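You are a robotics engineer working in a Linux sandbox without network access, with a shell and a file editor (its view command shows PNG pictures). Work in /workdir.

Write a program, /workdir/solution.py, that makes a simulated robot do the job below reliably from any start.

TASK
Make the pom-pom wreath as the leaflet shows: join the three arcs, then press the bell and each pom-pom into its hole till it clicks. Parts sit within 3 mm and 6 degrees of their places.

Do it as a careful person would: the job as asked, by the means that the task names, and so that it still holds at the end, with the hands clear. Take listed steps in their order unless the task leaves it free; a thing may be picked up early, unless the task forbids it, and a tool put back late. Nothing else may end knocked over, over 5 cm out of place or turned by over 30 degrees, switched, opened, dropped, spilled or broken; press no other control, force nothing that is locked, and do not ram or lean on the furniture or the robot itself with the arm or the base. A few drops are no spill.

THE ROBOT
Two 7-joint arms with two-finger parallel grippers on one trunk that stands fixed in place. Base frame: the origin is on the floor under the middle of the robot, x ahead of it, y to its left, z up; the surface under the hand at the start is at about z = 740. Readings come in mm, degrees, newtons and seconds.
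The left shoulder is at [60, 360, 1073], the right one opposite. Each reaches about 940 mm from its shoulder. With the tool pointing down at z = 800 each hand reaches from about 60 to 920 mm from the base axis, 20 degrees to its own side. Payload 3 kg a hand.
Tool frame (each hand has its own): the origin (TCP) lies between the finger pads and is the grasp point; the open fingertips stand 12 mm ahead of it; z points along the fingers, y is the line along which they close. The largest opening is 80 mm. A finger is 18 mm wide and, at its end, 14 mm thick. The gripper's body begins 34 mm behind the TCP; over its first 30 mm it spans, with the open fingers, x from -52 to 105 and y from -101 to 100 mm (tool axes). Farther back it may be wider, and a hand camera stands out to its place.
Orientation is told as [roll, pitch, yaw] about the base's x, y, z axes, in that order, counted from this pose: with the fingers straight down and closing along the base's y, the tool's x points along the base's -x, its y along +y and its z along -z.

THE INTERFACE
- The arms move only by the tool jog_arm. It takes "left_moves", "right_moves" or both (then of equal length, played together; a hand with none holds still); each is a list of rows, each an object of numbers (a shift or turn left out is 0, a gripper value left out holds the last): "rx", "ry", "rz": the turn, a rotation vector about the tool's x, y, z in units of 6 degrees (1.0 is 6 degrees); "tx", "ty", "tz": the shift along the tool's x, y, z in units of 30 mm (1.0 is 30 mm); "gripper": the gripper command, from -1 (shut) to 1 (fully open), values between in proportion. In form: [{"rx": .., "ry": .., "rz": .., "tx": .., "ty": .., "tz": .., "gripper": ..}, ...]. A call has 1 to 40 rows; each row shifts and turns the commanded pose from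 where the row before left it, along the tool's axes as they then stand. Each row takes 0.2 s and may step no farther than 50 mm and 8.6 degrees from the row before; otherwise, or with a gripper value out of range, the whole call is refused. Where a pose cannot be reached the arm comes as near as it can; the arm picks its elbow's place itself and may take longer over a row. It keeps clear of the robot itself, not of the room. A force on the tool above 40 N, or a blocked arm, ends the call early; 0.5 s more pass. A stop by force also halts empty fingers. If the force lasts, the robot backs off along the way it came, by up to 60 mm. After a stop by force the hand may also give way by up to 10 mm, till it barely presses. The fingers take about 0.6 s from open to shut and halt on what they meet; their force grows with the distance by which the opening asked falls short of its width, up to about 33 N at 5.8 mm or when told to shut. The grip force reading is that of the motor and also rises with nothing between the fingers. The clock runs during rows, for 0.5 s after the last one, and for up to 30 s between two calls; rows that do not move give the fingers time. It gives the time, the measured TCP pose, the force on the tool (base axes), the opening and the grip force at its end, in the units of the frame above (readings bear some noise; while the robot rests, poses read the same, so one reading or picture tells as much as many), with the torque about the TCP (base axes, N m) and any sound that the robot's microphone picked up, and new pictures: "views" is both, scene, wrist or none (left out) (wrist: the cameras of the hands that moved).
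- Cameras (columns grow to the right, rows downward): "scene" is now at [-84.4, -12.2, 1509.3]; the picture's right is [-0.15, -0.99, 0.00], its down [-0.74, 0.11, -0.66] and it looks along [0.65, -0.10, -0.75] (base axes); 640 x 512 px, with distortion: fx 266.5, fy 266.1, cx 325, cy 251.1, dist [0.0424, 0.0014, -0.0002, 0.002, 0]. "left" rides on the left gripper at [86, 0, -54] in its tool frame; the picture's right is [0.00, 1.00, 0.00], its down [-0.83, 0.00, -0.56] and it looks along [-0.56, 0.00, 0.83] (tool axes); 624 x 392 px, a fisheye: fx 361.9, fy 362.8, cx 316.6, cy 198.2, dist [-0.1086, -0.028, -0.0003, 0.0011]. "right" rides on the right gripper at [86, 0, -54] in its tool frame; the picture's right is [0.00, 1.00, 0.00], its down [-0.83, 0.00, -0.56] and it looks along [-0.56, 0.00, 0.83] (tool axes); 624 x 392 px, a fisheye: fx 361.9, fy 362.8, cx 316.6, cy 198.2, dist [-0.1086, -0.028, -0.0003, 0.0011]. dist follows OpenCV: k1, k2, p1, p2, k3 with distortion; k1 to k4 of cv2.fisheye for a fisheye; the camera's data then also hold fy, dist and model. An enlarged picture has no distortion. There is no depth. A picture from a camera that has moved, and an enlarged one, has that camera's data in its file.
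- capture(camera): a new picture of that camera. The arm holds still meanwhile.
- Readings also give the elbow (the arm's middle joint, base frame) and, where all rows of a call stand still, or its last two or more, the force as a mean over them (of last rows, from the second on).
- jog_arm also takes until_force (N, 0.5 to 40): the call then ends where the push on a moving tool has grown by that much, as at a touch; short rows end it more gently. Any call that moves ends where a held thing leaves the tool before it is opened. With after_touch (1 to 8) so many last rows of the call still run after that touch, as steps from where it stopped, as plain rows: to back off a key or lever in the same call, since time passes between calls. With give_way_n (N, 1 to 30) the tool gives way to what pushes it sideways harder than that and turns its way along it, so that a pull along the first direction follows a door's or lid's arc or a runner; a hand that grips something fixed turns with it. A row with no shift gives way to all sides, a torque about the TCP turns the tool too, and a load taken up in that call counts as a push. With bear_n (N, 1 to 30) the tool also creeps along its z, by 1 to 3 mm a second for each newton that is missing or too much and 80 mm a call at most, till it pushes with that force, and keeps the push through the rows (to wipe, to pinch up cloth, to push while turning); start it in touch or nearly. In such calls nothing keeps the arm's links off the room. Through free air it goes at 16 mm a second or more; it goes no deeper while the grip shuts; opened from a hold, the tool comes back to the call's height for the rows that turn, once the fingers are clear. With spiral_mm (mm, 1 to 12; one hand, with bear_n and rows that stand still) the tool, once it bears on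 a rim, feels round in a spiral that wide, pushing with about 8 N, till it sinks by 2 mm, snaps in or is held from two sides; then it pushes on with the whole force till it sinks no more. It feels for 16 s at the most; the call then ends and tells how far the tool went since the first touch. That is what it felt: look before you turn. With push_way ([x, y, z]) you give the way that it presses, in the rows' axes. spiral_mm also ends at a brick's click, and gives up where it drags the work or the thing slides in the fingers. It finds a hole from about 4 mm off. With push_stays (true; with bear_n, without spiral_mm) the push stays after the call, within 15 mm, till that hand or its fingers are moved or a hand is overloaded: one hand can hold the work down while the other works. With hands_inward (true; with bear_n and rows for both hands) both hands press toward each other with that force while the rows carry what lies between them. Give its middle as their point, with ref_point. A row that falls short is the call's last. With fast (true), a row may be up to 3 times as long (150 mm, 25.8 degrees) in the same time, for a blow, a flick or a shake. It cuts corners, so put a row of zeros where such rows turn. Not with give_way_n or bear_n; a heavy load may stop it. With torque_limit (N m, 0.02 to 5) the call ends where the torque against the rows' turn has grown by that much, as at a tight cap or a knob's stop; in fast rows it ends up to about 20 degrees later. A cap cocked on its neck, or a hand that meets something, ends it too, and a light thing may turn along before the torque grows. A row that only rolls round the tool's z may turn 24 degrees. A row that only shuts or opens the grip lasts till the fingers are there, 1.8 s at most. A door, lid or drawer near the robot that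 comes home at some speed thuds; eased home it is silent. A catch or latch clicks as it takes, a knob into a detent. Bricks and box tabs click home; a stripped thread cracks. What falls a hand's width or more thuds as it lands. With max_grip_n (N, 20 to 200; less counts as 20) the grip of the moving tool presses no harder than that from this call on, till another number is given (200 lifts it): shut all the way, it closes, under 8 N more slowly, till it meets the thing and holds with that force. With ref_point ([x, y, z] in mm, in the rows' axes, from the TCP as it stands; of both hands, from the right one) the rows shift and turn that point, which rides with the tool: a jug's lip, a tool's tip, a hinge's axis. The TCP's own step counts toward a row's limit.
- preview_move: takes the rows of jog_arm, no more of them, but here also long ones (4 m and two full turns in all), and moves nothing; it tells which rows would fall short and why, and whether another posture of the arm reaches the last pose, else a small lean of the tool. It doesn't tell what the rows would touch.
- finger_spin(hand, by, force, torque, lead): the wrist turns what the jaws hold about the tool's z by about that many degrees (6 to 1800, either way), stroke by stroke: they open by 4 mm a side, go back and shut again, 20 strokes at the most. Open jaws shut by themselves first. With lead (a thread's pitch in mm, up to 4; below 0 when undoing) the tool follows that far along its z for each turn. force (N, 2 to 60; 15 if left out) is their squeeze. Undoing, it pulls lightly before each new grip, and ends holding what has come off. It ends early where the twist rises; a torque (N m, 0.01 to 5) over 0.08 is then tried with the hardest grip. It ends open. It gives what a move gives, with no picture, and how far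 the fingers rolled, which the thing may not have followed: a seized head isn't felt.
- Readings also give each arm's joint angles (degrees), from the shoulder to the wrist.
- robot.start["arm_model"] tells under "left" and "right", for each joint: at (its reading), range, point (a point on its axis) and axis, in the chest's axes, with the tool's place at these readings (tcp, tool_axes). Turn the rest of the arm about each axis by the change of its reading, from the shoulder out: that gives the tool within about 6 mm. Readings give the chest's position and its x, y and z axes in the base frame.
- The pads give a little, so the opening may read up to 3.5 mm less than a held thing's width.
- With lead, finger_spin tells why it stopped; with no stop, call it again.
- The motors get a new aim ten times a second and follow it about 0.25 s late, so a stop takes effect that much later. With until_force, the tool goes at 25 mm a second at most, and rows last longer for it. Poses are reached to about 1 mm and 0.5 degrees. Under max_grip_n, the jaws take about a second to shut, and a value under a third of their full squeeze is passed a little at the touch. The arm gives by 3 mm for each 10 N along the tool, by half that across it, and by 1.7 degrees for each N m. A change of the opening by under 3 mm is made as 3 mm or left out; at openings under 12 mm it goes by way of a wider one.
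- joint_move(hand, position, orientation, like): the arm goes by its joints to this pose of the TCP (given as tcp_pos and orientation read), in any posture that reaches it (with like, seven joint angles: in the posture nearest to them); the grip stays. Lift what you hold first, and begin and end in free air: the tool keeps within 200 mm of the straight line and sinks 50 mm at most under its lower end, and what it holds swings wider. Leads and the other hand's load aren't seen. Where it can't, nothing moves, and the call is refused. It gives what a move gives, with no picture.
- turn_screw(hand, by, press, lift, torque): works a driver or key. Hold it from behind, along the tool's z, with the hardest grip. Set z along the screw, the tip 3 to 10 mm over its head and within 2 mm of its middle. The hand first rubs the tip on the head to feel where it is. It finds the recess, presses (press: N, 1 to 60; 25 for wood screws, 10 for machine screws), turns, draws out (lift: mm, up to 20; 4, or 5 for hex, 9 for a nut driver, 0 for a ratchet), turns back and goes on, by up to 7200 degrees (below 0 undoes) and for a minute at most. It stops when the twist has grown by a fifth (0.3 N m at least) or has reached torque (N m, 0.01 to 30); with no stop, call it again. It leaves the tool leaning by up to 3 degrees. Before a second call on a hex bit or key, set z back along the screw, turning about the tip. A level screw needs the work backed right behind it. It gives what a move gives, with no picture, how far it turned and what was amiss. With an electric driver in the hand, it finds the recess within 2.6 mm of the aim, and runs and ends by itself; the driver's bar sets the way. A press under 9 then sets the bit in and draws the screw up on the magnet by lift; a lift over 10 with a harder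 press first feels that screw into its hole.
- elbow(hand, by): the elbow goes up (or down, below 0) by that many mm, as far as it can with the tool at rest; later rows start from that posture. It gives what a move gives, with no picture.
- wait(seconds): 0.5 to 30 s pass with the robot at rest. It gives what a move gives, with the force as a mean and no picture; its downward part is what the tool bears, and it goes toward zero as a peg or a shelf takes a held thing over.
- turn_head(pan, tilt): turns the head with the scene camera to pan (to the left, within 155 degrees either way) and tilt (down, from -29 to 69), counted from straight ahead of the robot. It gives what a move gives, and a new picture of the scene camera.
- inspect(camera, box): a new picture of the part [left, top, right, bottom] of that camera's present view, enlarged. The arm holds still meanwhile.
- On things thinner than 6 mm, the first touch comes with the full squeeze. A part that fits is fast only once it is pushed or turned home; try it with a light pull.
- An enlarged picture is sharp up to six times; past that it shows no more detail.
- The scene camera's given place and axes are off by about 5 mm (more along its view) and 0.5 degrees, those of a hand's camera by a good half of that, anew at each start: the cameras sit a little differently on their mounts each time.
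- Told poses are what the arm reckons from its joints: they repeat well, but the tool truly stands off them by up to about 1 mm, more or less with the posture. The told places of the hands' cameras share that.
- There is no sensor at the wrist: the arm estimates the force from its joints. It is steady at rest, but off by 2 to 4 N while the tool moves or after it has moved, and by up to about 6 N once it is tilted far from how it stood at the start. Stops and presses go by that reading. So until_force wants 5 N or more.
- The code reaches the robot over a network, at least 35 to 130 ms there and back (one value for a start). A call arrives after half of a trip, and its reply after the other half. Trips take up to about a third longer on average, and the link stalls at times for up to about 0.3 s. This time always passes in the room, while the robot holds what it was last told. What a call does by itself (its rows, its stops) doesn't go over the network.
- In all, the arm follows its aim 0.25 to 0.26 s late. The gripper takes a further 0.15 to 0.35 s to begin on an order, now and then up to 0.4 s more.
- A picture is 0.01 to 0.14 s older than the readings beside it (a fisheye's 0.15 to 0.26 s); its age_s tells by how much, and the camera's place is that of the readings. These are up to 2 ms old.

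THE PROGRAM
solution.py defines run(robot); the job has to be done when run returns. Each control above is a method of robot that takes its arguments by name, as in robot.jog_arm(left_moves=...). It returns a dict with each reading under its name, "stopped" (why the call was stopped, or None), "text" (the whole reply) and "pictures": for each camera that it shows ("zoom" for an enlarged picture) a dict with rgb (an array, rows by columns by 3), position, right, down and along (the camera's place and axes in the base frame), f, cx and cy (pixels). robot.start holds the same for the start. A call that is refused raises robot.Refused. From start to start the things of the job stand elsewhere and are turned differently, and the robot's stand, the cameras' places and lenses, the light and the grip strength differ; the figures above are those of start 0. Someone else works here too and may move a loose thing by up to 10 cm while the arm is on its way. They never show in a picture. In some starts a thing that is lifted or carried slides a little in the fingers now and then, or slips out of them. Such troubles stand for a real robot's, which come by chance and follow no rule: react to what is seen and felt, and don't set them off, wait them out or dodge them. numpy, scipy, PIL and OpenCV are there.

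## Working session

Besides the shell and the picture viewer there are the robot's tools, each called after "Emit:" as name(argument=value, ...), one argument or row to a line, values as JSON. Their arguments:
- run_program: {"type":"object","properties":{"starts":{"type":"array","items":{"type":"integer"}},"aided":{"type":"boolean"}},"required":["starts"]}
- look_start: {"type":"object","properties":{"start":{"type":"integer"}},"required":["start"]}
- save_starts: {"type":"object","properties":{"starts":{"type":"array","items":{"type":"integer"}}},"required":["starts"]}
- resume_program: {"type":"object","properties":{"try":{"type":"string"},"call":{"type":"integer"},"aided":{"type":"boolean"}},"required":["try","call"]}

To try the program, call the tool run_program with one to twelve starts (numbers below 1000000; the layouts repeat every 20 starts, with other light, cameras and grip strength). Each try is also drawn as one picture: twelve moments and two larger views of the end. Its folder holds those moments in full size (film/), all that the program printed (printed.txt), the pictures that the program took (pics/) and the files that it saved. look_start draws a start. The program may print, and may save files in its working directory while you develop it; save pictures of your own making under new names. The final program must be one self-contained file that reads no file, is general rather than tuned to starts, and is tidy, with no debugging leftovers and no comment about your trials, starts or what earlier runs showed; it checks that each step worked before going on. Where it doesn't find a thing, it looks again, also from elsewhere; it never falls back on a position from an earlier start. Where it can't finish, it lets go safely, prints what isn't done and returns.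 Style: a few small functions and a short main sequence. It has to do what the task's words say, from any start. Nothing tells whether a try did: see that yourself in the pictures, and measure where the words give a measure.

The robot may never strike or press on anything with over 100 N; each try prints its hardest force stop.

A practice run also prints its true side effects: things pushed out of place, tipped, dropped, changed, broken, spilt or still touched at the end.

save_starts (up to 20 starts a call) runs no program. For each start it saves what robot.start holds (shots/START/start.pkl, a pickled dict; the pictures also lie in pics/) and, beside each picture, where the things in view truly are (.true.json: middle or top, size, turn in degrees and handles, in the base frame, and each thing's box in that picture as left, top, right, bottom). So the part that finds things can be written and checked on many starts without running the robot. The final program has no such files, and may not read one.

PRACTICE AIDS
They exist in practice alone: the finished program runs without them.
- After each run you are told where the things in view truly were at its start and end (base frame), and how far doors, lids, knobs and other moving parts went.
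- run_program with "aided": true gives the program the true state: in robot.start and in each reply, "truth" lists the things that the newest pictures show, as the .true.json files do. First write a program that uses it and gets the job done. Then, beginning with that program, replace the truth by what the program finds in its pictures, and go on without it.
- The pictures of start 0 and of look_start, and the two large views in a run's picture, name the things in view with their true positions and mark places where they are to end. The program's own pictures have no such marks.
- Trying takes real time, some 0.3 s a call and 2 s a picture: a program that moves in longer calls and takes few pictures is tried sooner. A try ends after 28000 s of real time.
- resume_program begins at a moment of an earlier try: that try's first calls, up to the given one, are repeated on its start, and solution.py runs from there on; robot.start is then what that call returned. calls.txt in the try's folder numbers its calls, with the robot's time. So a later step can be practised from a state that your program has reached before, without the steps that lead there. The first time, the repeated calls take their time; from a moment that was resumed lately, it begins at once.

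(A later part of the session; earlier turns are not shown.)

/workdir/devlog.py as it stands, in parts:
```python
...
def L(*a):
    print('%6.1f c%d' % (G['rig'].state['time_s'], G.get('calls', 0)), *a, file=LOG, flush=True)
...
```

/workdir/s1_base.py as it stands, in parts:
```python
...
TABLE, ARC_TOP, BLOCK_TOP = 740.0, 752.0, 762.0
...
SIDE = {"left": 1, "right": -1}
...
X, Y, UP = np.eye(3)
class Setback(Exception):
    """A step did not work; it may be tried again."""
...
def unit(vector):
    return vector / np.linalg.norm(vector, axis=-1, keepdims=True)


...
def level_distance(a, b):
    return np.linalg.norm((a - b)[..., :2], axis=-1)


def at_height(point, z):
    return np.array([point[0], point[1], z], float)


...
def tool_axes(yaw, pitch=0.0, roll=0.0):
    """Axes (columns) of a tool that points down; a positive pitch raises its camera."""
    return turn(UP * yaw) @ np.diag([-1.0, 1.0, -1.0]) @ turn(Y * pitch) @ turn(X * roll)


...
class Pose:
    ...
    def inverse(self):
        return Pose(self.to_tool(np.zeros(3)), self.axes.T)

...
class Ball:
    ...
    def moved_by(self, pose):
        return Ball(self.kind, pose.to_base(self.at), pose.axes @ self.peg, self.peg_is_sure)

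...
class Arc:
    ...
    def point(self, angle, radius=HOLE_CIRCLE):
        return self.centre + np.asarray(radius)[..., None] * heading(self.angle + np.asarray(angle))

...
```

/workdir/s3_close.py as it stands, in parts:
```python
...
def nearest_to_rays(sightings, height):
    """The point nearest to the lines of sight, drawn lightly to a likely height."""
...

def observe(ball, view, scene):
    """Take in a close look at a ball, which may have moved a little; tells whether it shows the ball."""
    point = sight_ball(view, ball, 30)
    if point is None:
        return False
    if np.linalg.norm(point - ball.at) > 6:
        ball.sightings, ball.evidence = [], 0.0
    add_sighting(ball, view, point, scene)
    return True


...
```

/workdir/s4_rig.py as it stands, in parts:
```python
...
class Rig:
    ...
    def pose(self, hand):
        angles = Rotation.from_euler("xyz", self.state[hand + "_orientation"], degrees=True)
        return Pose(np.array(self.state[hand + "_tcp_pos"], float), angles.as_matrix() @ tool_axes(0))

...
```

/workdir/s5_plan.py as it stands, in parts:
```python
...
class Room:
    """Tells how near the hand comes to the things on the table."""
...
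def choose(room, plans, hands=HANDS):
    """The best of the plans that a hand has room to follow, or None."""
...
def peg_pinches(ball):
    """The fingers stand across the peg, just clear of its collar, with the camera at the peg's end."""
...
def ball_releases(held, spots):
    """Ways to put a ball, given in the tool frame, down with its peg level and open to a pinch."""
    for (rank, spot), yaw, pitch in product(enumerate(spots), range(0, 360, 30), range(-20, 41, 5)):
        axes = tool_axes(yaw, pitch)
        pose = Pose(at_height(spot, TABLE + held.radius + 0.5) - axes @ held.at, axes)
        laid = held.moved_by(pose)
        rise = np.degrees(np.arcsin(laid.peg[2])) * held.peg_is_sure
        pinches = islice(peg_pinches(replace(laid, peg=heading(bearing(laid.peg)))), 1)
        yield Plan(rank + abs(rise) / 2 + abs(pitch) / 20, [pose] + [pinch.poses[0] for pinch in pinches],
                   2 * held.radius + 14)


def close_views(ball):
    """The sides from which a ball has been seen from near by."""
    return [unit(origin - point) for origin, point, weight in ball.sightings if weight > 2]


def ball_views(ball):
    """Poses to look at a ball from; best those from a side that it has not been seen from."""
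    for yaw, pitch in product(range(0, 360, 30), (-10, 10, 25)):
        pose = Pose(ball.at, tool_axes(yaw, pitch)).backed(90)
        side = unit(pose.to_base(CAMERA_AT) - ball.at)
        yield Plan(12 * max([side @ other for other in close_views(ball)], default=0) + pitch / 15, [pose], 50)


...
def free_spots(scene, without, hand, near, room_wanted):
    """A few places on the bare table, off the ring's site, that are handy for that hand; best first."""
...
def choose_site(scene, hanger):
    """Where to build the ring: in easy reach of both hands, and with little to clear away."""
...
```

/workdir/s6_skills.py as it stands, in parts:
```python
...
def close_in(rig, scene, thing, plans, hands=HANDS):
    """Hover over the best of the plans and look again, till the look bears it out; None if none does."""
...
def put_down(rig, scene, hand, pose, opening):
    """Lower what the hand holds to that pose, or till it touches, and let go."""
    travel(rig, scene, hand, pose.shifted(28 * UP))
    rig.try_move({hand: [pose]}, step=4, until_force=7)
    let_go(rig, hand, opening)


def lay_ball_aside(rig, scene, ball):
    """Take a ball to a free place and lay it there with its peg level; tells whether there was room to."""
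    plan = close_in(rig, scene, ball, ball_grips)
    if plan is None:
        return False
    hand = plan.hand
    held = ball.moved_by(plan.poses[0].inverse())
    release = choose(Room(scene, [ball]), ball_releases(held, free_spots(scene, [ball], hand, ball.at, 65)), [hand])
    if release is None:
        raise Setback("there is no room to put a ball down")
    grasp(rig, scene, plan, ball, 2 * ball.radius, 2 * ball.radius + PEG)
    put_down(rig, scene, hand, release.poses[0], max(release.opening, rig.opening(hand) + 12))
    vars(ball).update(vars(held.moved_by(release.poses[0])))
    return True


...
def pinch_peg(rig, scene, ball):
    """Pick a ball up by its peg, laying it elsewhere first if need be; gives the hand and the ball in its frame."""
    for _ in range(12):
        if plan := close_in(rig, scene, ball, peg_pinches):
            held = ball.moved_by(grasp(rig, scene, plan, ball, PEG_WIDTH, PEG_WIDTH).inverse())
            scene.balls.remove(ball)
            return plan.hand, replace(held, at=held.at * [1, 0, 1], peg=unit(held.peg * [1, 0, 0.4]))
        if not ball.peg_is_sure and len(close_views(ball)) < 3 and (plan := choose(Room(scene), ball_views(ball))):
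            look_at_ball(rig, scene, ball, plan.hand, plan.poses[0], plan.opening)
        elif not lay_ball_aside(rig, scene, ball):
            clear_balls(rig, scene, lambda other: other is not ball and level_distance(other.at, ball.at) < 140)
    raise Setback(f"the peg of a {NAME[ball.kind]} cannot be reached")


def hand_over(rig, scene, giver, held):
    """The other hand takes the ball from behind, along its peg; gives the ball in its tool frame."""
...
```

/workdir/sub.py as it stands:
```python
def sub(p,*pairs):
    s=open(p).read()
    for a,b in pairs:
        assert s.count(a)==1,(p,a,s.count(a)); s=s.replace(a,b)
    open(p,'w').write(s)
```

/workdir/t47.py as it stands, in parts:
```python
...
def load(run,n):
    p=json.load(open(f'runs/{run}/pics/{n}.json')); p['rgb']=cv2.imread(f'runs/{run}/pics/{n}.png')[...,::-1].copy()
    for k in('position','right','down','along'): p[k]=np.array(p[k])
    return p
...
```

```bash
cd /workdir && sed -n 165,194p runs/044_start81/log.txt | cut -c1-220; echo; grep -n SETBACK runs/044_start112/log.txt | tail -14 | cut -c1-160; grep -n SETBACK runs/044_start70/log.txt | tail -14 | cut -c1-160
```

```text
 754.6 c345    jog press left [ 0.8 -0.2 -0.3] [-0.2 -0.1 -0. ] F [2.4, -0.4, 8.1] w 37.9 ['heard: snap']
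 755.4 c346    jog press left [ 1.3  0.1 -0.3] [-0.2  0.  -0.1] F [2.8, -1.5, 0.8] w 37.9 
 755.4 c346   press True short -0.3 yaw -76
 757.9 c348 fit_ball red 8
 760.7 c350   observe red True [564.5  53.9 760. ] moved [ 7.7 -6.2 -1.6] peg -57 el -16 turned 48 False 0
 760.7 c350      truth [558.0, 65.0, 766.0] el -90 err [  9.7 -15.9  -7.6]
 767.5 c353   observe red True [549.9  76.8 760. ] moved [-14.6  22.9   0. ] peg 130 el -11 turned 152 False 0
 767.5 c353      truth [558.0, 65.0, 766.0] el -90 err [-11.9  16.3  -7.2]
 774.1 c356   observe red True [565.5  52.1 760. ] moved [ 15.6 -24.7   0. ] peg -59 el -11 turned 156 False 0
 774.1 c356      truth [558.0, 65.0, 766.0] el -90 err [ 10.5 -18.   -7.1]
 780.6 c359   observe red True [549.9  77.1 760. ] moved [-15.6  25.   -0. ] peg 130 el -11 turned 156 False 0
 780.6 c359      truth [558.0, 65.0, 766.0] el -90 err [-11.9  16.6  -7.1]
 787.1 c362   observe red True [565.3  51.9 760. ] moved [ 15.4 -25.3  -0. ] peg -60 el -11 turned 156 False 0
 787.1 c362      truth [558.0, 65.0, 766.0] el -90 err [ 10.3 -18.2  -7.1]
 793.8 c365   observe red True [550.   77.1 760. ] moved [-15.3  25.2  -0. ] peg 130 el -11 turned 156 False 0
 793.8 c365      truth [558.0, 65.0, 766.0] el -90 err [-11.8  16.6  -7.1]
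 800.4 c368   observe red True [565.4  51.8 760. ] moved [ 15.4 -25.3   0. ] peg -59 el -10 turned 157 False 0
 800.4 c368      truth [558.0, 65.0, 766.0] el -90 err [ 10.4 -18.2  -7.1]
 807.0 c371   observe red True [550.   77.3 760. ] moved [-15.4  25.5  -0. ] peg 130 el -11 turned 157 False 0
 807.0 c371      truth [558.0, 65.0, 766.0] el -90 err [-11.8  16.8  -7.1]
 813.4 c374   observe red True [565.4  51.9 760. ] moved [ 15.3 -25.4   0. ] peg -59 el -11 turned 157 False 0
 813.4 c374      truth [558.0, 65.0, 766.0] el -90 err [ 10.4 -18.1  -7.1]
 820.7 c377   observe red True [549.9  77.  760. ] moved [-15.4  25.1   0. ] peg 130 el -11 turned 156 False 0
 820.7 c377      truth [558.0, 65.0, 766.0] el -90 err [-11.9  16.5  -7.2]
 827.9 c380   observe red True [565.1  51.7 760. ] moved [ 15.2 -25.3  -0. ] peg -59 el -11 turned 156 False 0
 827.9 c380      truth [558.0, 65.0, 766.0] el -90 err [ 10.1 -18.4  -7.1]
 835.3 c383   observe red True [549.8  77.2 760. ] moved [-15.3  25.5   0. ] peg 130 el -11 turned 157 False 0
 835.3 c383      truth [558.0, 65.0, 766.0] el -90 err [-12.   16.7  -7.1]
 835.3 c383 SETBACK the peg of a red pom-pom cannot be reached ['fit_ball']
 835.3 c383 stand_clear

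135: 645.3 c298 SETBACK the peg does not show ['fit_ball']
187: 839.2 c400 SETBACK the green pom-pom did not click ['fit_ball']
257:1132.8 c545 SETBACK the peg does not show ['fit_ball']
374:1398.1 c705 SETBACK the peg does not find its hole ['fit_ball']
401:1520.5 c767 SETBACK the peg does not show ['fit_ball']
560:1922.1 c1002 SETBACK the peg does not find its hole ['fit_ball']
613:2130.9 c1093 SETBACK the peg of a white pom-pom cannot be reached ['fit_ball']
644:2261.0 c1141 SETBACK the peg of a white pom-pom cannot be reached ['fit_ball']
674:2389.2 c1189 SETBACK the peg of a white pom-pom cannot be reached ['fit_ball']
704:2518.4 c1237 SETBACK the peg of a white pom-pom cannot be reached ['fit_ball']
734:2646.7 c1285 SETBACK the peg of a white pom-pom cannot be reached ['fit_ball']
764:2772.4 c1333 SETBACK the peg of a white pom-pom cannot be reached ['fit_ball']
794:2900.6 c1382 SETBACK the peg of a white pom-pom cannot be reached ['fit_ball']
824:3026.2 c1430 SETBACK the peg of a white pom-pom cannot be reached ['fit_ball']
154: 654.7 c322 SETBACK the green pom-pom did not click ['fit_ball']
210: 886.4 c439 SETBACK the peg does not show ['fit_ball']
240:1020.2 c502 SETBACK the arm was stopped: stopped in row 7 (left hand): the held thing left the tool; the commanded pose is now the measured one ['fit_ball',
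270:1163.2 c570 SETBACK the peg does not show ['fit_ball']
297:1301.8 c633 SETBACK the peg does not show ['fit_ball']
380:1528.2 c762 SETBACK the white pom-pom did not click ['fit_ball']
389:1600.2 c790 SETBACK the white pom-pom is not where it was seen ['fit_ball']
462:1866.8 c914 SETBACK the peg of a white pom-pom cannot be reached ['fit_ball']
492:1994.9 c961 SETBACK the peg of a white pom-pom cannot be reached ['fit_ball']
522:2123.9 c1008 SETBACK the peg of a white pom-pom cannot be reached ['fit_ball']
550:2250.9 c1048 SETBACK the peg of a white pom-pom cannot be reached ['fit_ball']
581:2384.6 c1096 SETBACK the peg of a white pom-pom cannot be reached ['fit_ball']
611:2515.3 c1144 SETBACK the peg of a white pom-pom cannot be reached ['fit_ball']
641:2646.3 c1192 SETBACK the peg of a white pom-pom cannot be reached ['fit_ball']
```

```bash
cd /workdir && sed -n 55,141p runs/044_start81/log.txt | cut -c1-200
```

```text
 291.9 c124 DELTA -15
 300.4 c127   taker sees [-1.5 -0.2  1.4]
 316.1 c135   TRUE bell left tilt 16 yaw -15.0 toolx 166 c [-0.4  0.4  2.4] off [-2.5 -0.1 -2.4]
 316.1 c135   tip left [ 2.1 -0.1 27.2] off [-2.5 -0.1 -2.4]
 316.1 c135   lean [9. 0.] at [-5.2 -0.2  0.6]
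 318.5 c137   RESIDUAL [16]
 318.5 c137   fit find_hole 3 [0 1 2 4 5 6 7] moved [-0.8  0.9  0.4] [-0.   0.1  0.1]
 323.2 c140    jog press left [ 0.2 -1.2 10.5] [ 0.1 -0.3  0.1] F [0.2, 4.5, 15.4] w 34.0 
 324.1 c141    jog press left [ 0.  -1.2 10.4] [ 0.1 -0.3  0.1] F [2.4, 0.0, -0.5] w 34.0 
 324.1 c141   press False short 10.5 yaw -14
 327.3 c143    jog press left [ 0.2 -1.   6.7] [-0.4  0.1  0.2] F [2.9, 1.6, 8.5] w 34.0 
 328.8 c144    jog press left [-0.5 -0.7 -1.9] [-0.2  0.3  0.1] F [0.6, -0.2, 3.3] w 34.0 
 330.2 c145    jog press left [-0.3 -1.  -3.1] [-0.3  0.3  0.1] F [-1.2, 2.9, 13.6] w 33.9 
 331.6 c146    jog press left [ 0.2 -1.9 -3.3] [-0.6  0.1  0.2] F [-3.2, 5.6, 24.1] w 33.9 
 332.8 c147    jog press left [ 0.3 -2.2 -5. ] [-0.6  0.   0.3] F [-1.3, 5.3, 24.4] w 34.0 
 333.8 c148    jog press left [ 0.3 -2.4 -5.1] [-0.7 -0.   0.3] F [-2.7, 6.8, 29.3] w 34.0 
 334.7 c149    jog press left [ 0.3 -2.3 -5. ] [-0.8  0.2  0.2] F [0.7, -0.1, 0.8] w 34.0 
 334.7 c149   press False short -5.1 yaw -14
 334.7 c149 SETBACK the peg met neither its hole nor the wood beside it ['fit_ball']
 334.7 c149 stand_clear
 340.7 c152    jog stand_clear left [557.5  63.9 761.9]  F [2.7, 0.7, 0.9] w 34.0 ['touch']
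 377.2 c169 survey [([418.0, -84.0], 273, 3, True)] b534,84 r713,-404 r748,-40 g353,99 g532,-262 g543,-555 w442,-290 w544,318 w600,-221 w625,108 w745,-477 w451,-523
 377.2 c169 fit_ball bell 0
 377.2 c169  aside bell [534.9  84.4 758.1] el 56 True
 394.8 c171   observe bell True [534.7  84.2 758.1] moved [-0.2 -0.1  0.1] peg -47 el 54 turned 2 True 823
 394.8 c171      truth [538.0, 83.0, 763.0] el 55 err [-0.8 -1.3 -0. ]
 402.1 c175   grasped left [534.7  84.7 759.2] [ -0.1 -11.9 -69.7] err [0.  0.3 0.1] w 34.0 cost -8
 417.5 c181   observe bell True [574.1 402.6 757.5] moved [-1.9  4.6 -0.5] peg 17 el -1 turned 6 True 726
 417.5 c181      truth [581.0, 405.0, 758.0] el 0 err [-1.2 -0.6 -0.6]
 423.5 c185   grasped left [604.7 412.1 759.5] [   0.1    0.1 -163.4] err [1.  0.4 0. ] w 4.6 cost -10
 423.5 c185 DELTA 0
 430.5 c188   taker sees [-0.3 -0.1 -0.7]
 444.0 c194   unwind left [-127.3, 28.8, 106.8] [-24.9, -7.1, 0.9] 
 448.7 c196   TRUE bell right tilt 1 yaw 162.0 toolx -12 c [-0.2 -0.5  1.7] off [0.5 1.2 0.4]
 448.7 c196   tip right [ 5.1  1.2 30. ] off [0.5 1.2 0.4]
 448.7 c196   lean [9.5 0.6] at [0.5 0.9 0.6]
 451.2 c198   RESIDUAL [1]
 451.2 c198   fit find_hole 3 [ 2  3  4  8  9 10 11] moved [ 0.3 -1.7  0.3] [0.3 0.2 0.6]
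 455.7 c201    jog press right [3.3 0.3 9.3] [ 0.  -0.3 -0.2] F [-1.0, -3.1, 18.7] w 33.6 
 456.6 c202    jog press right [3.5 0.9 9.3] [ 0.1 -0.  -0.2] F [-1.7, -0.8, 3.4] w 33.6 
 456.6 c202   press False short 9.3 yaw 169
 459.8 c204    jog press right [ 2.5 -0.2  8.9] [-0.1 -0.2 -0.2] F [-2.0, -4.5, 17.1] w 33.4 
 460.6 c205    jog press right [ 2.6 -0.2  8.9] [ 0.1 -0.  -0.1] F [-1.8, -1.6, 1.0] w 33.4 
 460.6 c205   press False short 8.9 yaw 169
 463.9 c207    jog press right [1.9 0.  8.1] [-0.1 -0.2 -0.1] F [-0.6, -4.8, 18.8] w 33.4 
 464.7 c208    jog press right [2.  0.5 8.1] [-0.  -0.  -0.1] F [-1.9, -0.5, 5.0] w 33.4 
 464.7 c208   press False short 8.1 yaw 169
 468.0 c210    jog press right [ 2.7 -0.4  7.7] [ 0.  -0.2  0.3] F [-1.5, -0.5, 15.2] w 33.4 
 468.8 c211    jog press right [ 2.1 -0.   7.6] [0.  0.1 0.4] F [-3.2, 0.3, 1.6] w 33.4 
 468.8 c211   press False short 7.7 yaw 169
 472.0 c213    jog press right [2.2 0.3 6.6] [-0.  -0.  -0.2] F [-0.5, -3.4, 11.1] w 33.4 
 473.4 c214    jog press right [4.3 0.2 4.2] [ 0.2 -0.1 -0.2] F [1.8, -3.0, 19.6] w 33.4 
 474.7 c215    jog press right [ 3.   1.  -2.5] [ 0.2 -0.  -0.1] F [0.3, -1.7, 10.9] w 33.3 
 476.1 c216    jog press right [ 2.4  1.2 -6.2] [-0.  -0.1 -0.2] F [-2.1, -0.8, 18.7] w 33.4 
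 477.3 c217    jog press right [ 3.8  1.4 -7.4] [ 0.  -0.2 -0.2] F [-1.3, -1.7, 25.0] w 33.3 
 478.3 c218    jog press right [ 4.1  1.3 -7.9] [ 0.1 -0.4 -0.2] F [-1.4, -0.4, 29.9] w 33.4 
 479.1 c219    jog press right [ 4.2  2.4 -7.7] [-0.1 -0.3 -0.2] F [-1.1, -0.5, 0.9] w 33.3 
 479.1 c219   press False short -7.9 yaw 169
 479.1 c219 SETBACK the peg met neither its hole nor the wood beside it ['fit_ball']
 479.1 c219 stand_clear
 487.4 c222    jog stand_clear right [ 601.2 -299.4  755.5]  F [-1.4, -0.4, 0.1] w 33.3 ['touch']
 521.1 c238 survey [([410.0, -82.0], 270, 3, True)] b601,-300 r713,-404 r749,-40? g353,99 g532,-262 g544,-554 w442,-291 w544,318 w600,-221 w625,108 w745,-478 w451,-523?
 521.1 c238 fit_ball bell 0
 521.1 c238  aside bell [ 601.5 -300.5  757.2] el -26 True
 538.2 c240   observe bell True [ 600.6 -299.7  757.7] moved [-0.9  0.7  0.5] peg 43 el -31 turned 6 True 134
 538.2 c240      truth [605.0, -295.0, 755.0] el -27 err [-0.6 -1.3 -0.4]
 545.2 c244   grasped right [ 600.1 -300.1  758.4] [-0.1 12.1 39.8] err [-0.7 -0.5 -0.3] w 33.4 cost -8
 561.0 c250   observe bell True [ 644.9 -297.3  757.5] moved [-7.1 -7.3 -0.5] peg 152 el 4 turned 4 True 671
 561.0 c250      truth [639.0, -294.0, 757.0] el 0 err [ 0.7 -0.5  0.9]
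 567.4 c254   grasped right [ 617.4 -283.   759.8] [  0.    0.  -28.3] err [-0.3 -0.4  0.3] w 4.8 cost -10
 567.4 c254 DELTA 0
 575.5 c257   taker sees [-1.  -0.2  1.6]
 588.1 c263   unwind right [-118.1, 59.7, 99.1] [-25.1, -7.8, 1.1] 
 592.5 c265   TRUE bell left tilt 2 yaw 0.0 toolx 165 c [0.6 0.5 0.2] off [ 0.4 -0.1  0.4]
 592.5 c265   tip left [ 5.  -0.1 30. ] off [ 0.4 -0.1  0.4]
 592.5 c265   lean [9. 0.] at [ 0.7 -0.1  0.6]
 595.0 c267   RESIDUAL [2]
 595.0 c267   fit find_hole 3 [0 1 2 4 5 6 7] moved [-1.  -0.   0.5] [ 0.2 -0.1 -0.2]
 599.7 c270    jog press left [-0.1 -0.2  4.8] [ 0.  -0.2  0.1] F [1.3, -1.1, 4.8] w 33.1 
 601.1 c271    jog press left [-0.2 -0.2 -0.8] [ 0.  -0.2  0.1] F [1.2, -1.4, 5.5] w 33.1 ['heard: snap']
 601.9 c272    jog press left [-0.3 -0.2 -0.8] [ 0.2 -0.1  0.2] F [2.3, -1.5, 0.2] w 33.1 
 601.9 c272   press True short -0.8 yaw -15
 604.4 c274 fit_ball red 4
 617.1 c278   observe red True [ 713.6 -404.7  760.8] moved [-0.4 -0.1  0.7] peg 13 el 4 turned 8 True 799
 617.1 c278      truth [720.0, -402.0, 760.0] el 0 err [-0.6 -1.3  1.2]
 623.5 c282   grasped right [ 746.6 -397.1  762.8] [   0.     0.  -166.7] err [ 0.4 -0.2 -0. ] w 4.6 cost -5
 623.5 c282 DELTA -14
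```

```bash
cd /workdir && python3 -c "
import numpy as np, pickle
np.set_printoptions(precision=0,suppress=True,linewidth=200)
J=np.load('runs/044_start81/joints.npy')
for r in J[(J[:,0]>436)&(J[:,0]<466)]: print('%.1f'%r[0], r[8:15], r[18:21])
s=pickle.load(open('shots/0/start.pkl','rb'))
am=s['arm_model']['right']
print([j['range'] for j in (am['joints'] if 'joints' in am else am) if isinstance(j,dict)] if True else '')
"; sed -n 196,206p runs/044_start81/calls.txt | cut -c1-250
```

```text
437.0 [ -11.   24.   45.  128.   74.   27. -128.] [ 247. -336. 1340.]
440.0 [ -11.   24.   45.  128.   74.   27. -128.] [ 248. -336. 1339.]
447.7 [   5.   20.   23.  129.   -3.   40. -139.] [ 234. -313. 1345.]
448.7 [   5.   20.   23.  129.   -3.   40. -139.] [ 234. -313. 1345.]
450.2 [   2.    1.   30.  158.   14.   28. -148.] [ 134. -316. 1388.]
451.2 [   2.    1.   30.  158.   14.   29. -148.] [ 134. -316. 1388.]
452.3 [   1.   13.   25.  153.    2.   23. -144.] [ 203. -322. 1364.]
453.7 [   2.   16.   23.  152.   -0.   20. -143.] [ 220. -322. 1355.]
455.7 [   2.   17.   22.  152.   -2.   20. -143.] [ 225. -321. 1352.]
456.6 [   2.   17.   23.  151.   -1.   20. -143.] [ 225. -322. 1352.]
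457.8 [   2.   16.   24.  152.   -1.   21. -143.] [ 219. -322. 1356.]
459.8 [   2.   17.   22.  152.   -2.   20. -142.] [ 225. -322. 1352.]
460.6 [   2.   17.   23.  152.   -2.   20. -143.] [ 225. -322. 1352.]
461.9 [   1.   16.   24.  152.   -0.   20. -143.] [ 218. -323. 1357.]
463.9 [   2.   17.   23.  152.   -2.   20. -142.] [ 225. -322. 1352.]
464.7 [   2.   17.   23.  152.   -2.   20. -142.] [ 225. -322. 1352.]
465.9 [   1.   16.   24.  152.   -1.   20. -143.] [ 221. -323. 1355.]
[]
196 448.7 s jog_arm
197 450.2 s jog_arm
198 451.2 s jog_arm
199 452.3 s jog_arm
200 453.7 s jog_arm
201 455.7 s jog_arm
202 456.6 s jog_arm
203 457.8 s jog_arm
204 459.8 s jog_arm
205 460.6 s jog_arm
206 461.9 s jog_arm
```

```bash
cd /workdir && cp s3_close.py /tmp/s3.bak && cp s5_plan.py /tmp/s5.bak && cp s6_skills.py /tmp/s6.bak && python3 - <<'E'
from sub import sub
sub('s3_close.py',
('''def observe(ball, view, scene):
    """Take in a close look at a ball, which may have moved a little; tells whether it shows the ball."""
''','''def crosses(sighting, view, point):
    """Whether an earlier line of sight meets a view's line to a point, and at about that point's height."""
    crossing = nearest_to_rays([(*sighting[:2], 10), (view.at, point, 10)], point[2])
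    return np.linalg.norm(np.cross(crossing - view.at, unit(point - view.at))) < 1 and abs(crossing - point)[2] < 20


def observe(ball, view, scene):
    """Take in a close look at a ball, which may have moved or lie higher; tells whether it shows the ball."""
'''),
('''        ball.sightings, ball.evidence = [], 0.0
''','''        ball.sightings = [sighting for sighting in ball.sightings if sighting[2] > 2 and crosses(sighting, view, point)]
        ball.evidence = 0.0
'''))
sub('s5_plan.py',
('''        rise = np.degrees(np.arcsin(laid.peg[2])) * held.peg_is_sure
''','''        rise = np.degrees(np.arcsin(laid.peg[2]))
        slant = abs(rise) if held.peg_is_sure else max(-rise - 71, 0)
'''),
('rank + abs(rise) / 2 + abs(pitch) / 20','rank + slant / 2 + abs(pitch) / 20'),
('''put a ball, given in the tool frame, down with its peg level and open to a pinch."""''',
 '''put a ball, given in the tool frame, down with its peg level and open to a pinch, or else tipped."""'''))
sub('s6_skills.py',
('''    hand = plan.hand
    held = ball.moved_by(plan.poses[0].inverse())
''','''    if not ball.peg_is_sure:  # the ball may stand on it
        ball.peg = -UP
    hand, held = plan.hand, ball.moved_by(plan.poses[0].inverse())
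'''),
('''    for _ in range(12):
        if plan := close_in(rig, scene, ball, peg_pinches):''','''    for attempt in range(12):
        if plan := close_in(rig, scene, ball, peg_pinches):'''),
('''        if not ball.peg_is_sure and len(close_views(ball)) < 3 and (plan := choose(Room(scene), ball_views(ball))):
''','''        worth_a_look = not ball.peg_is_sure and len(close_views(ball)) < 3 and attempt % 4 < 3
        if worth_a_look and (plan := choose(Room(scene), ball_views(ball))):
'''))
E
cat > exp.py <<'E'
def assemble(rig, scene):
    scene.site = choose_site(scene, scene.arcs[0])
    n = G['n'] = G.get('n', 0) + 1
    if 'stood' in G:
        at, kind = G['stood']
        ball = min([b for b in scene.balls if b.kind == kind], key=lambda b: level_distance(b.at, at))
        L('FETCH', ball.kind, ball.at, ball.peg_is_sure)
        hand, held = pinch_peg(rig, scene, ball)
        L('FETCHED'); del G['stood']; G['done'] = G.get('done', 0) + 1
        if G['done'] >= 2: raise SystemError('too many setbacks: over')
        put_down(rig, scene, hand, Pose(at_height(free_spots(scene, [], hand, rig.pose(hand).at, 65)[0], TABLE + 20), tool_axes(-45 * SIDE[hand])), 30)
        raise Setback('next')
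    kind = KINDS[(G.get('done', 0) + int(rig.robot.start['right_tcp_pos'][0])) % 4]
    balls = [b for b in scene.balls if b.kind == kind]
    ball = min(balls, key=lambda ball: (choose(Room(scene, [ball]), peg_pinches(ball)) is None, not ball.peg_is_sure))
    hand, held = hand_over(rig, scene, *pinch_peg(rig, scene, ball))
    spot = free_spots(scene, [], hand, rig.pose(hand).at, 65)[0]
    put_down(rig, scene, hand, Pose(at_height(spot, TABLE + 14), tool_axes(-45 * SIDE[hand], -9)), 70)
    G['stood'] = spot, kind
    L('STOOD', kind, spot, [(x['centre'], x['tilt']) for x in rig.state.get('truth', []) if kind in x['name'] and np.linalg.norm(x['centre'][:2]-spot[:2]) < 40])
    raise Setback('stood')
KINDS = ['white', 'bell', 'red', 'white']
E
./build.sh 6 exp.py && awk 'length>120' s[1-7]_*.py
```

```text
1832 solution.py
```

Emit:
run_program(
  starts=[81,70,112,64],
  aided=true,
)

```text
start 81: the program ran to its end; ended at 470 s after 187 calls; force stops 0; side effects: wreath red2 is still touched; picture: runs/045_start81/film.png
truly, at the start (base frame, mm): hanger arc middle [676.0, -109.0, 746.0], turned -75.0 degrees; wreath arc middle [531.0, 29.0, 746.0], turned 21.0 degrees; wreath arc middle [600.0, -282.0, 746.0], turned 175.0 degrees; big white pom-pom middle [620.0, 111.0, 760.0], turned 162.0 degrees; wreath bell middle [627.0, -533.0, 758.0], turned 123.0 degrees; big white pom-pom middle [425.0, -45.0, 760.0], turned 72.0 degrees; big green pom-pom middle [538.0, -556.0, 760.0], turned -151.0 degrees; big white pom-pom middle [436.0, -292.0, 760.0], turned -159.0 degrees; big red pom-pom middle [749.0, -45.0, 757.0], turned 64.0 degrees; big white pom-pom middle [626.0, -34.0, 772.0], turned 103.0 degrees; big green pom-pom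 middle [350.0, 96.0, 757.0], turned 76.0 degrees; big white pom-pom middle [752.0, -479.0, 760.0], turned -17.0 degrees; big red pom-pom middle [720.0, -402.0, 760.0], turned 13.0 degrees; big white pom-pom middle [649.0, -296.0, 772.0], turned 21.0 degrees; big green pom-pom middle [556.0, -145.0, 760.0], turned -118.0 degrees; pom-pom block middle [513.0, 174.0, 751.0], turned -71.0 degrees
truly, at the end (base frame, mm): hanger arc middle [676.0, -109.0, 746.0], turned -75.0 degrees; wreath arc middle [531.0, 29.0, 746.0], turned 21.0 degrees; wreath arc middle [600.0, -282.0, 746.0], turned 175.0 degrees; big white pom-pom middle [620.0, 111.0, 760.0], turned 162.0 degrees; wreath bell middle [589.0, 318.0, 757.0], turned -134.0 degrees; big white pom-pom middle [425.0, -45.0, 760.0], turned 72.0 degrees; big green pom-pom middle [538.0, -556.0, 760.0], turned -151.0 degrees; big white pom-pom middle [436.0, -292.0, 760.0], turned -159.0 degrees; big red pom-pom middle [749.0, -45.0, 757.0], turned 64.0 degrees; big white pom-pom middle [626.0, -34.0, 772.0], turned 103.0 degrees; big green pom-pom middle [350.0, 96.0, 757.0], turned 76.0 degrees; big white pom-pom middle [752.0, -479.0, 760.0], turned -17.0 degrees; big red pom-pom middle [591.0, 394.0, 801.0], turned -90.0 degrees; big white pom-pom middle [649.0, -296.0, 772.0], turned 21.0 degrees; big green pom-pom middle [556.0, -145.0, 760.0], turned -118.0 degrees; tall fir tree middle [490.0, 520.0, 798.0], turned -90.0 degrees
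Setback: stood.
solution.py:1071: RuntimeWarning: invalid value encountered in arcsin
  rise = np.degrees(np.arcsin(laid.peg[2]))
Setback: the bell is not where it was seen.
Setback: next.
Setback: stood.
SystemError: too many setbacks: over
time 470.2 misses 0

start 70: the program ran to its end; ended at 438 s after 183 calls; force stops 0; side effects: wreath white6 is still touched; picture: runs/045_start70/film.png
truly, at the start (base frame, mm): hanger arc middle [786.0, -3.0, 746.0], turned -82.0 degrees; wreath arc middle [608.0, 87.0, 746.0], turned -7.0 degrees; wreath arc middle [684.0, -176.0, 746.0], turned -178.0 degrees; big white pom-pom middle [821.0, 51.0, 760.0], turned 160.0 degrees; wreath bell middle [649.0, -402.0, 758.0], turned -166.0 degrees; big white pom-pom middle [647.0, 355.0, 760.0], turned -152.0 degrees; big green pom-pom middle [848.0, -299.0, 760.0], turned 105.0 degrees; big white pom-pom middle [747.0, -405.0, 760.0], turned -177.0 degrees; big red pom-pom middle [853.0, 165.0, 760.0], turned 90.0 degrees; big white pom-pom middle [493.0, 165.0, 760.0], turned 42.0 degrees; big green pom-pom middle [632.0, 113.0, 772.0], turned 113.0 degrees; big white pom-pom middle [693.0, -208.0, 772.0], turned 156.0 degrees; big red pom-pom middle [824.0, -242.0, 760.0], turned -171.0 degrees; big white pom-pom middle [542.0, -235.0, 760.0], turned 95.0 degrees; big green pom-pom middle [683.0, -140.0, 757.0], turned 61.0 degrees; pom-pom block middle [695.0, 260.0, 751.0], turned -90.0 degrees
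truly, at the end (base frame, mm): hanger arc middle [786.0, -3.0, 746.0], turned -82.0 degrees; wreath arc middle [608.0, 87.0, 746.0], turned -7.0 degrees; wreath arc middle [684.0, -176.0, 746.0], turned -178.0 degrees; big white pom-pom middle [821.0, 51.0, 760.0], turned 160.0 degrees; wreath bell middle [649.0, -402.0, 758.0], turned -166.0 degrees; big white pom-pom middle [647.0, 355.0, 760.0], turned -152.0 degrees; big white pom-pom middle [747.0, -405.0, 760.0], turned -177.0 degrees; big red pom-pom middle [853.0, 165.0, 760.0], turned 90.0 degrees; big white pom-pom middle [567.0, -395.0, 759.0], turned -45.0 degrees; big green pom-pom middle [632.0, 113.0, 772.0], turned 113.0 degrees; big white pom-pom middle [693.0, -208.0, 772.0], turned 156.0 degrees; big red pom-pom middle [824.0, -242.0, 760.0], turned -171.0 degrees; big white pom-pom middle [537.0, -216.0, 802.0], turned -127.0 degrees; big green pom-pom middle [683.0, -140.0, 757.0], turned 61.0 degrees; pom-pom block middle [695.0, -320.0, 751.0], turned -90.0 degrees; little fir figure middle [625.0, -527.0, 788.0], turned -90.0 degrees
Setback: stood.
solution.py:1071: RuntimeWarning: invalid value encountered in arcsin
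  rise = np.degrees(np.arcsin(laid.peg[2]))
Setback: next.
Setback: stood.
SystemError: too many setbacks: over
time 437.7 misses 0

start 112: the program ran to its end; ended at 543 s after 221 calls; force stops 0; side effects: wreath white6 is still touched; picture: runs/045_start112/film.png
truly, at the start (base frame, mm): hanger arc middle [776.0, 40.0, 746.0], turned -75.0 degrees; wreath arc middle [604.0, 122.0, 746.0], turned -7.0 degrees; wreath arc middle [684.0, -126.0, 746.0], turned -178.0 degrees; big white pom-pom middle [669.0, 126.0, 772.0], turned -104.0 degrees; wreath bell middle [844.0, -241.0, 758.0], turned 78.0 degrees; big white pom-pom middle [586.0, 160.0, 772.0], turned 32.0 degrees; big green pom-pom middle [676.0, -386.0, 760.0], turned -56.0 degrees; big white pom-pom middle [785.0, -176.0, 760.0], turned 140.0 degrees; big red pom-pom middle [825.0, 291.0, 760.0], turned 53.0 degrees; big white pom-pom middle [678.0, 5.0, 760.0], turned 126.0 degrees; big green pom-pom middle [834.0, 396.0, 760.0], turned -74.0 degrees; big white pom-pom middle [830.0, -357.0, 760.0], turned -30.0 degrees; big red pom-pom middle [692.0, -191.0, 759.0], turned -88.0 degrees; big white pom-pom middle [542.0, -220.0, 760.0], turned -86.0 degrees; big green pom-pom middle [807.0, 178.0, 760.0], turned 75.0 degrees; pom-pom block middle [695.0, -270.0, 751.0], turned -90.0 degrees
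truly, at the end (base frame, mm): hanger arc middle [776.0, 40.0, 746.0], turned -75.0 degrees; wreath arc middle [604.0, 122.0, 746.0], turned -7.0 degrees; wreath arc middle [684.0, -126.0, 746.0], turned -178.0 degrees; big white pom-pom middle [669.0, 126.0, 772.0], turned -104.0 degrees; big white pom-pom middle [586.0, 160.0, 772.0], turned 32.0 degrees; big green pom-pom middle [676.0, -386.0, 760.0], turned -56.0 degrees; big white pom-pom middle [785.0, -176.0, 760.0], turned 140.0 degrees; big white pom-pom middle [678.0, 5.0, 760.0], turned 126.0 degrees; big green pom-pom middle [834.0, 396.0, 760.0], turned -74.0 degrees; big white pom-pom middle [830.0, -357.0, 760.0], turned -30.0 degrees; big red pom-pom middle [551.0, 233.0, 759.0], turned 45.0 degrees; big white pom-pom middle [474.0, 178.0, 802.0], turned 143.0 degrees; big green pom-pom middle [807.0, 178.0, 760.0], turned 75.0 degrees; pom-pom block middle [695.0, 310.0, 751.0], turned -90.0 degrees; mitten arm middle [485.0, 670.0, 784.0], turned -90.0 degrees; tall fir tree middle [590.0, 670.0, 798.0], turned -90.0 degrees
Setback: stood.
solution.py:1071: RuntimeWarning: invalid value encountered in arcsin
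  rise = np.degrees(np.arcsin(laid.peg[2]))
Setback: the red pom-pom is not where it was seen.
Setback: next.
Setback: stood.
Setback: the white pom-pom is not where it was seen.
SystemError: too many setbacks: over
time 542.8 misses 0

start 64: the program ran to its end; ended at 460 s after 186 calls; force stops 0; side effects: wreath white4 is still touched; picture: runs/045_start64/film.png
truly, at the start (base frame, mm): hanger arc middle [656.0, -89.0, 746.0], turned -55.0 degrees; wreath arc middle [510.0, -7.0, 746.0], turned 22.0 degrees; wreath arc middle [669.0, -281.0, 746.0], turned 176.0 degrees; big white pom-pom middle [450.0, -35.0, 772.0], turned 115.0 degrees; wreath bell middle [594.0, -314.0, 758.0], turned -40.0 degrees; big white pom-pom middle [538.0, -44.0, 760.0], turned 17.0 degrees; big green pom-pom middle [489.0, -533.0, 760.0], turned 153.0 degrees; big white pom-pom middle [724.0, -508.0, 760.0], turned 77.0 degrees; big red pom-pom middle [573.0, 289.0, 757.0], turned 74.0 degrees; big white pom-pom middle [588.0, 24.0, 772.0], turned -79.0 degrees; big green pom-pom middle [599.0, 316.0, 760.0], turned 69.0 degrees; big white pom-pom middle [655.0, -531.0, 760.0], turned 8.0 degrees; big red pom-pom middle [766.0, -411.0, 760.0], turned -96.0 degrees; big white pom-pom middle [463.0, -396.0, 760.0], turned 179.0 degrees; big green pom-pom middle [673.0, -160.0, 772.0], turned -149.0 degrees; pom-pom block middle [595.0, -420.0, 751.0], turned -90.0 degrees
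truly, at the end (base frame, mm): hanger arc middle [656.0, -89.0, 746.0], turned -55.0 degrees; wreath arc middle [510.0, -7.0, 746.0], turned 22.0 degrees; wreath arc middle [669.0, -281.0, 746.0], turned 176.0 degrees; big white pom-pom middle [450.0, -35.0, 772.0], turned 115.0 degrees; wreath bell middle [594.0, -314.0, 758.0], turned -40.0 degrees; big white pom-pom middle [538.0, -44.0, 760.0], turned 17.0 degrees; big green pom-pom middle [489.0, -533.0, 760.0], turned 153.0 degrees; big white pom-pom middle [724.0, -508.0, 760.0], turned 77.0 degrees; big red pom-pom middle [573.0, 289.0, 757.0], turned 74.0 degrees; big white pom-pom middle [525.0, -231.0, 801.0], turned 36.0 degrees; big green pom-pom middle [599.0, 316.0, 760.0], turned 69.0 degrees; big white pom-pom middle [655.0, -531.0, 760.0], turned 8.0 degrees; big white pom-pom middle [579.0, 390.0, 759.0], turned -135.0 degrees; big green pom-pom middle [673.0, -160.0, 772.0], turned -149.0 degrees; pom-pom block middle [595.0, -420.0, 751.0], turned -90.0 degrees; tall fir tree middle [490.0, 520.0, 798.0], turned -90.0 degrees
Setback: stood.
Setback: next.
Setback: stood.
solution.py:1071: RuntimeWarning: invalid value encountered in arcsin
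  rise = np.degrees(np.arcsin(laid.peg[2]))
Setback: the white pom-pom is not where it was seen.
SystemError: too many setbacks: over
time 460.0 misses 0
```

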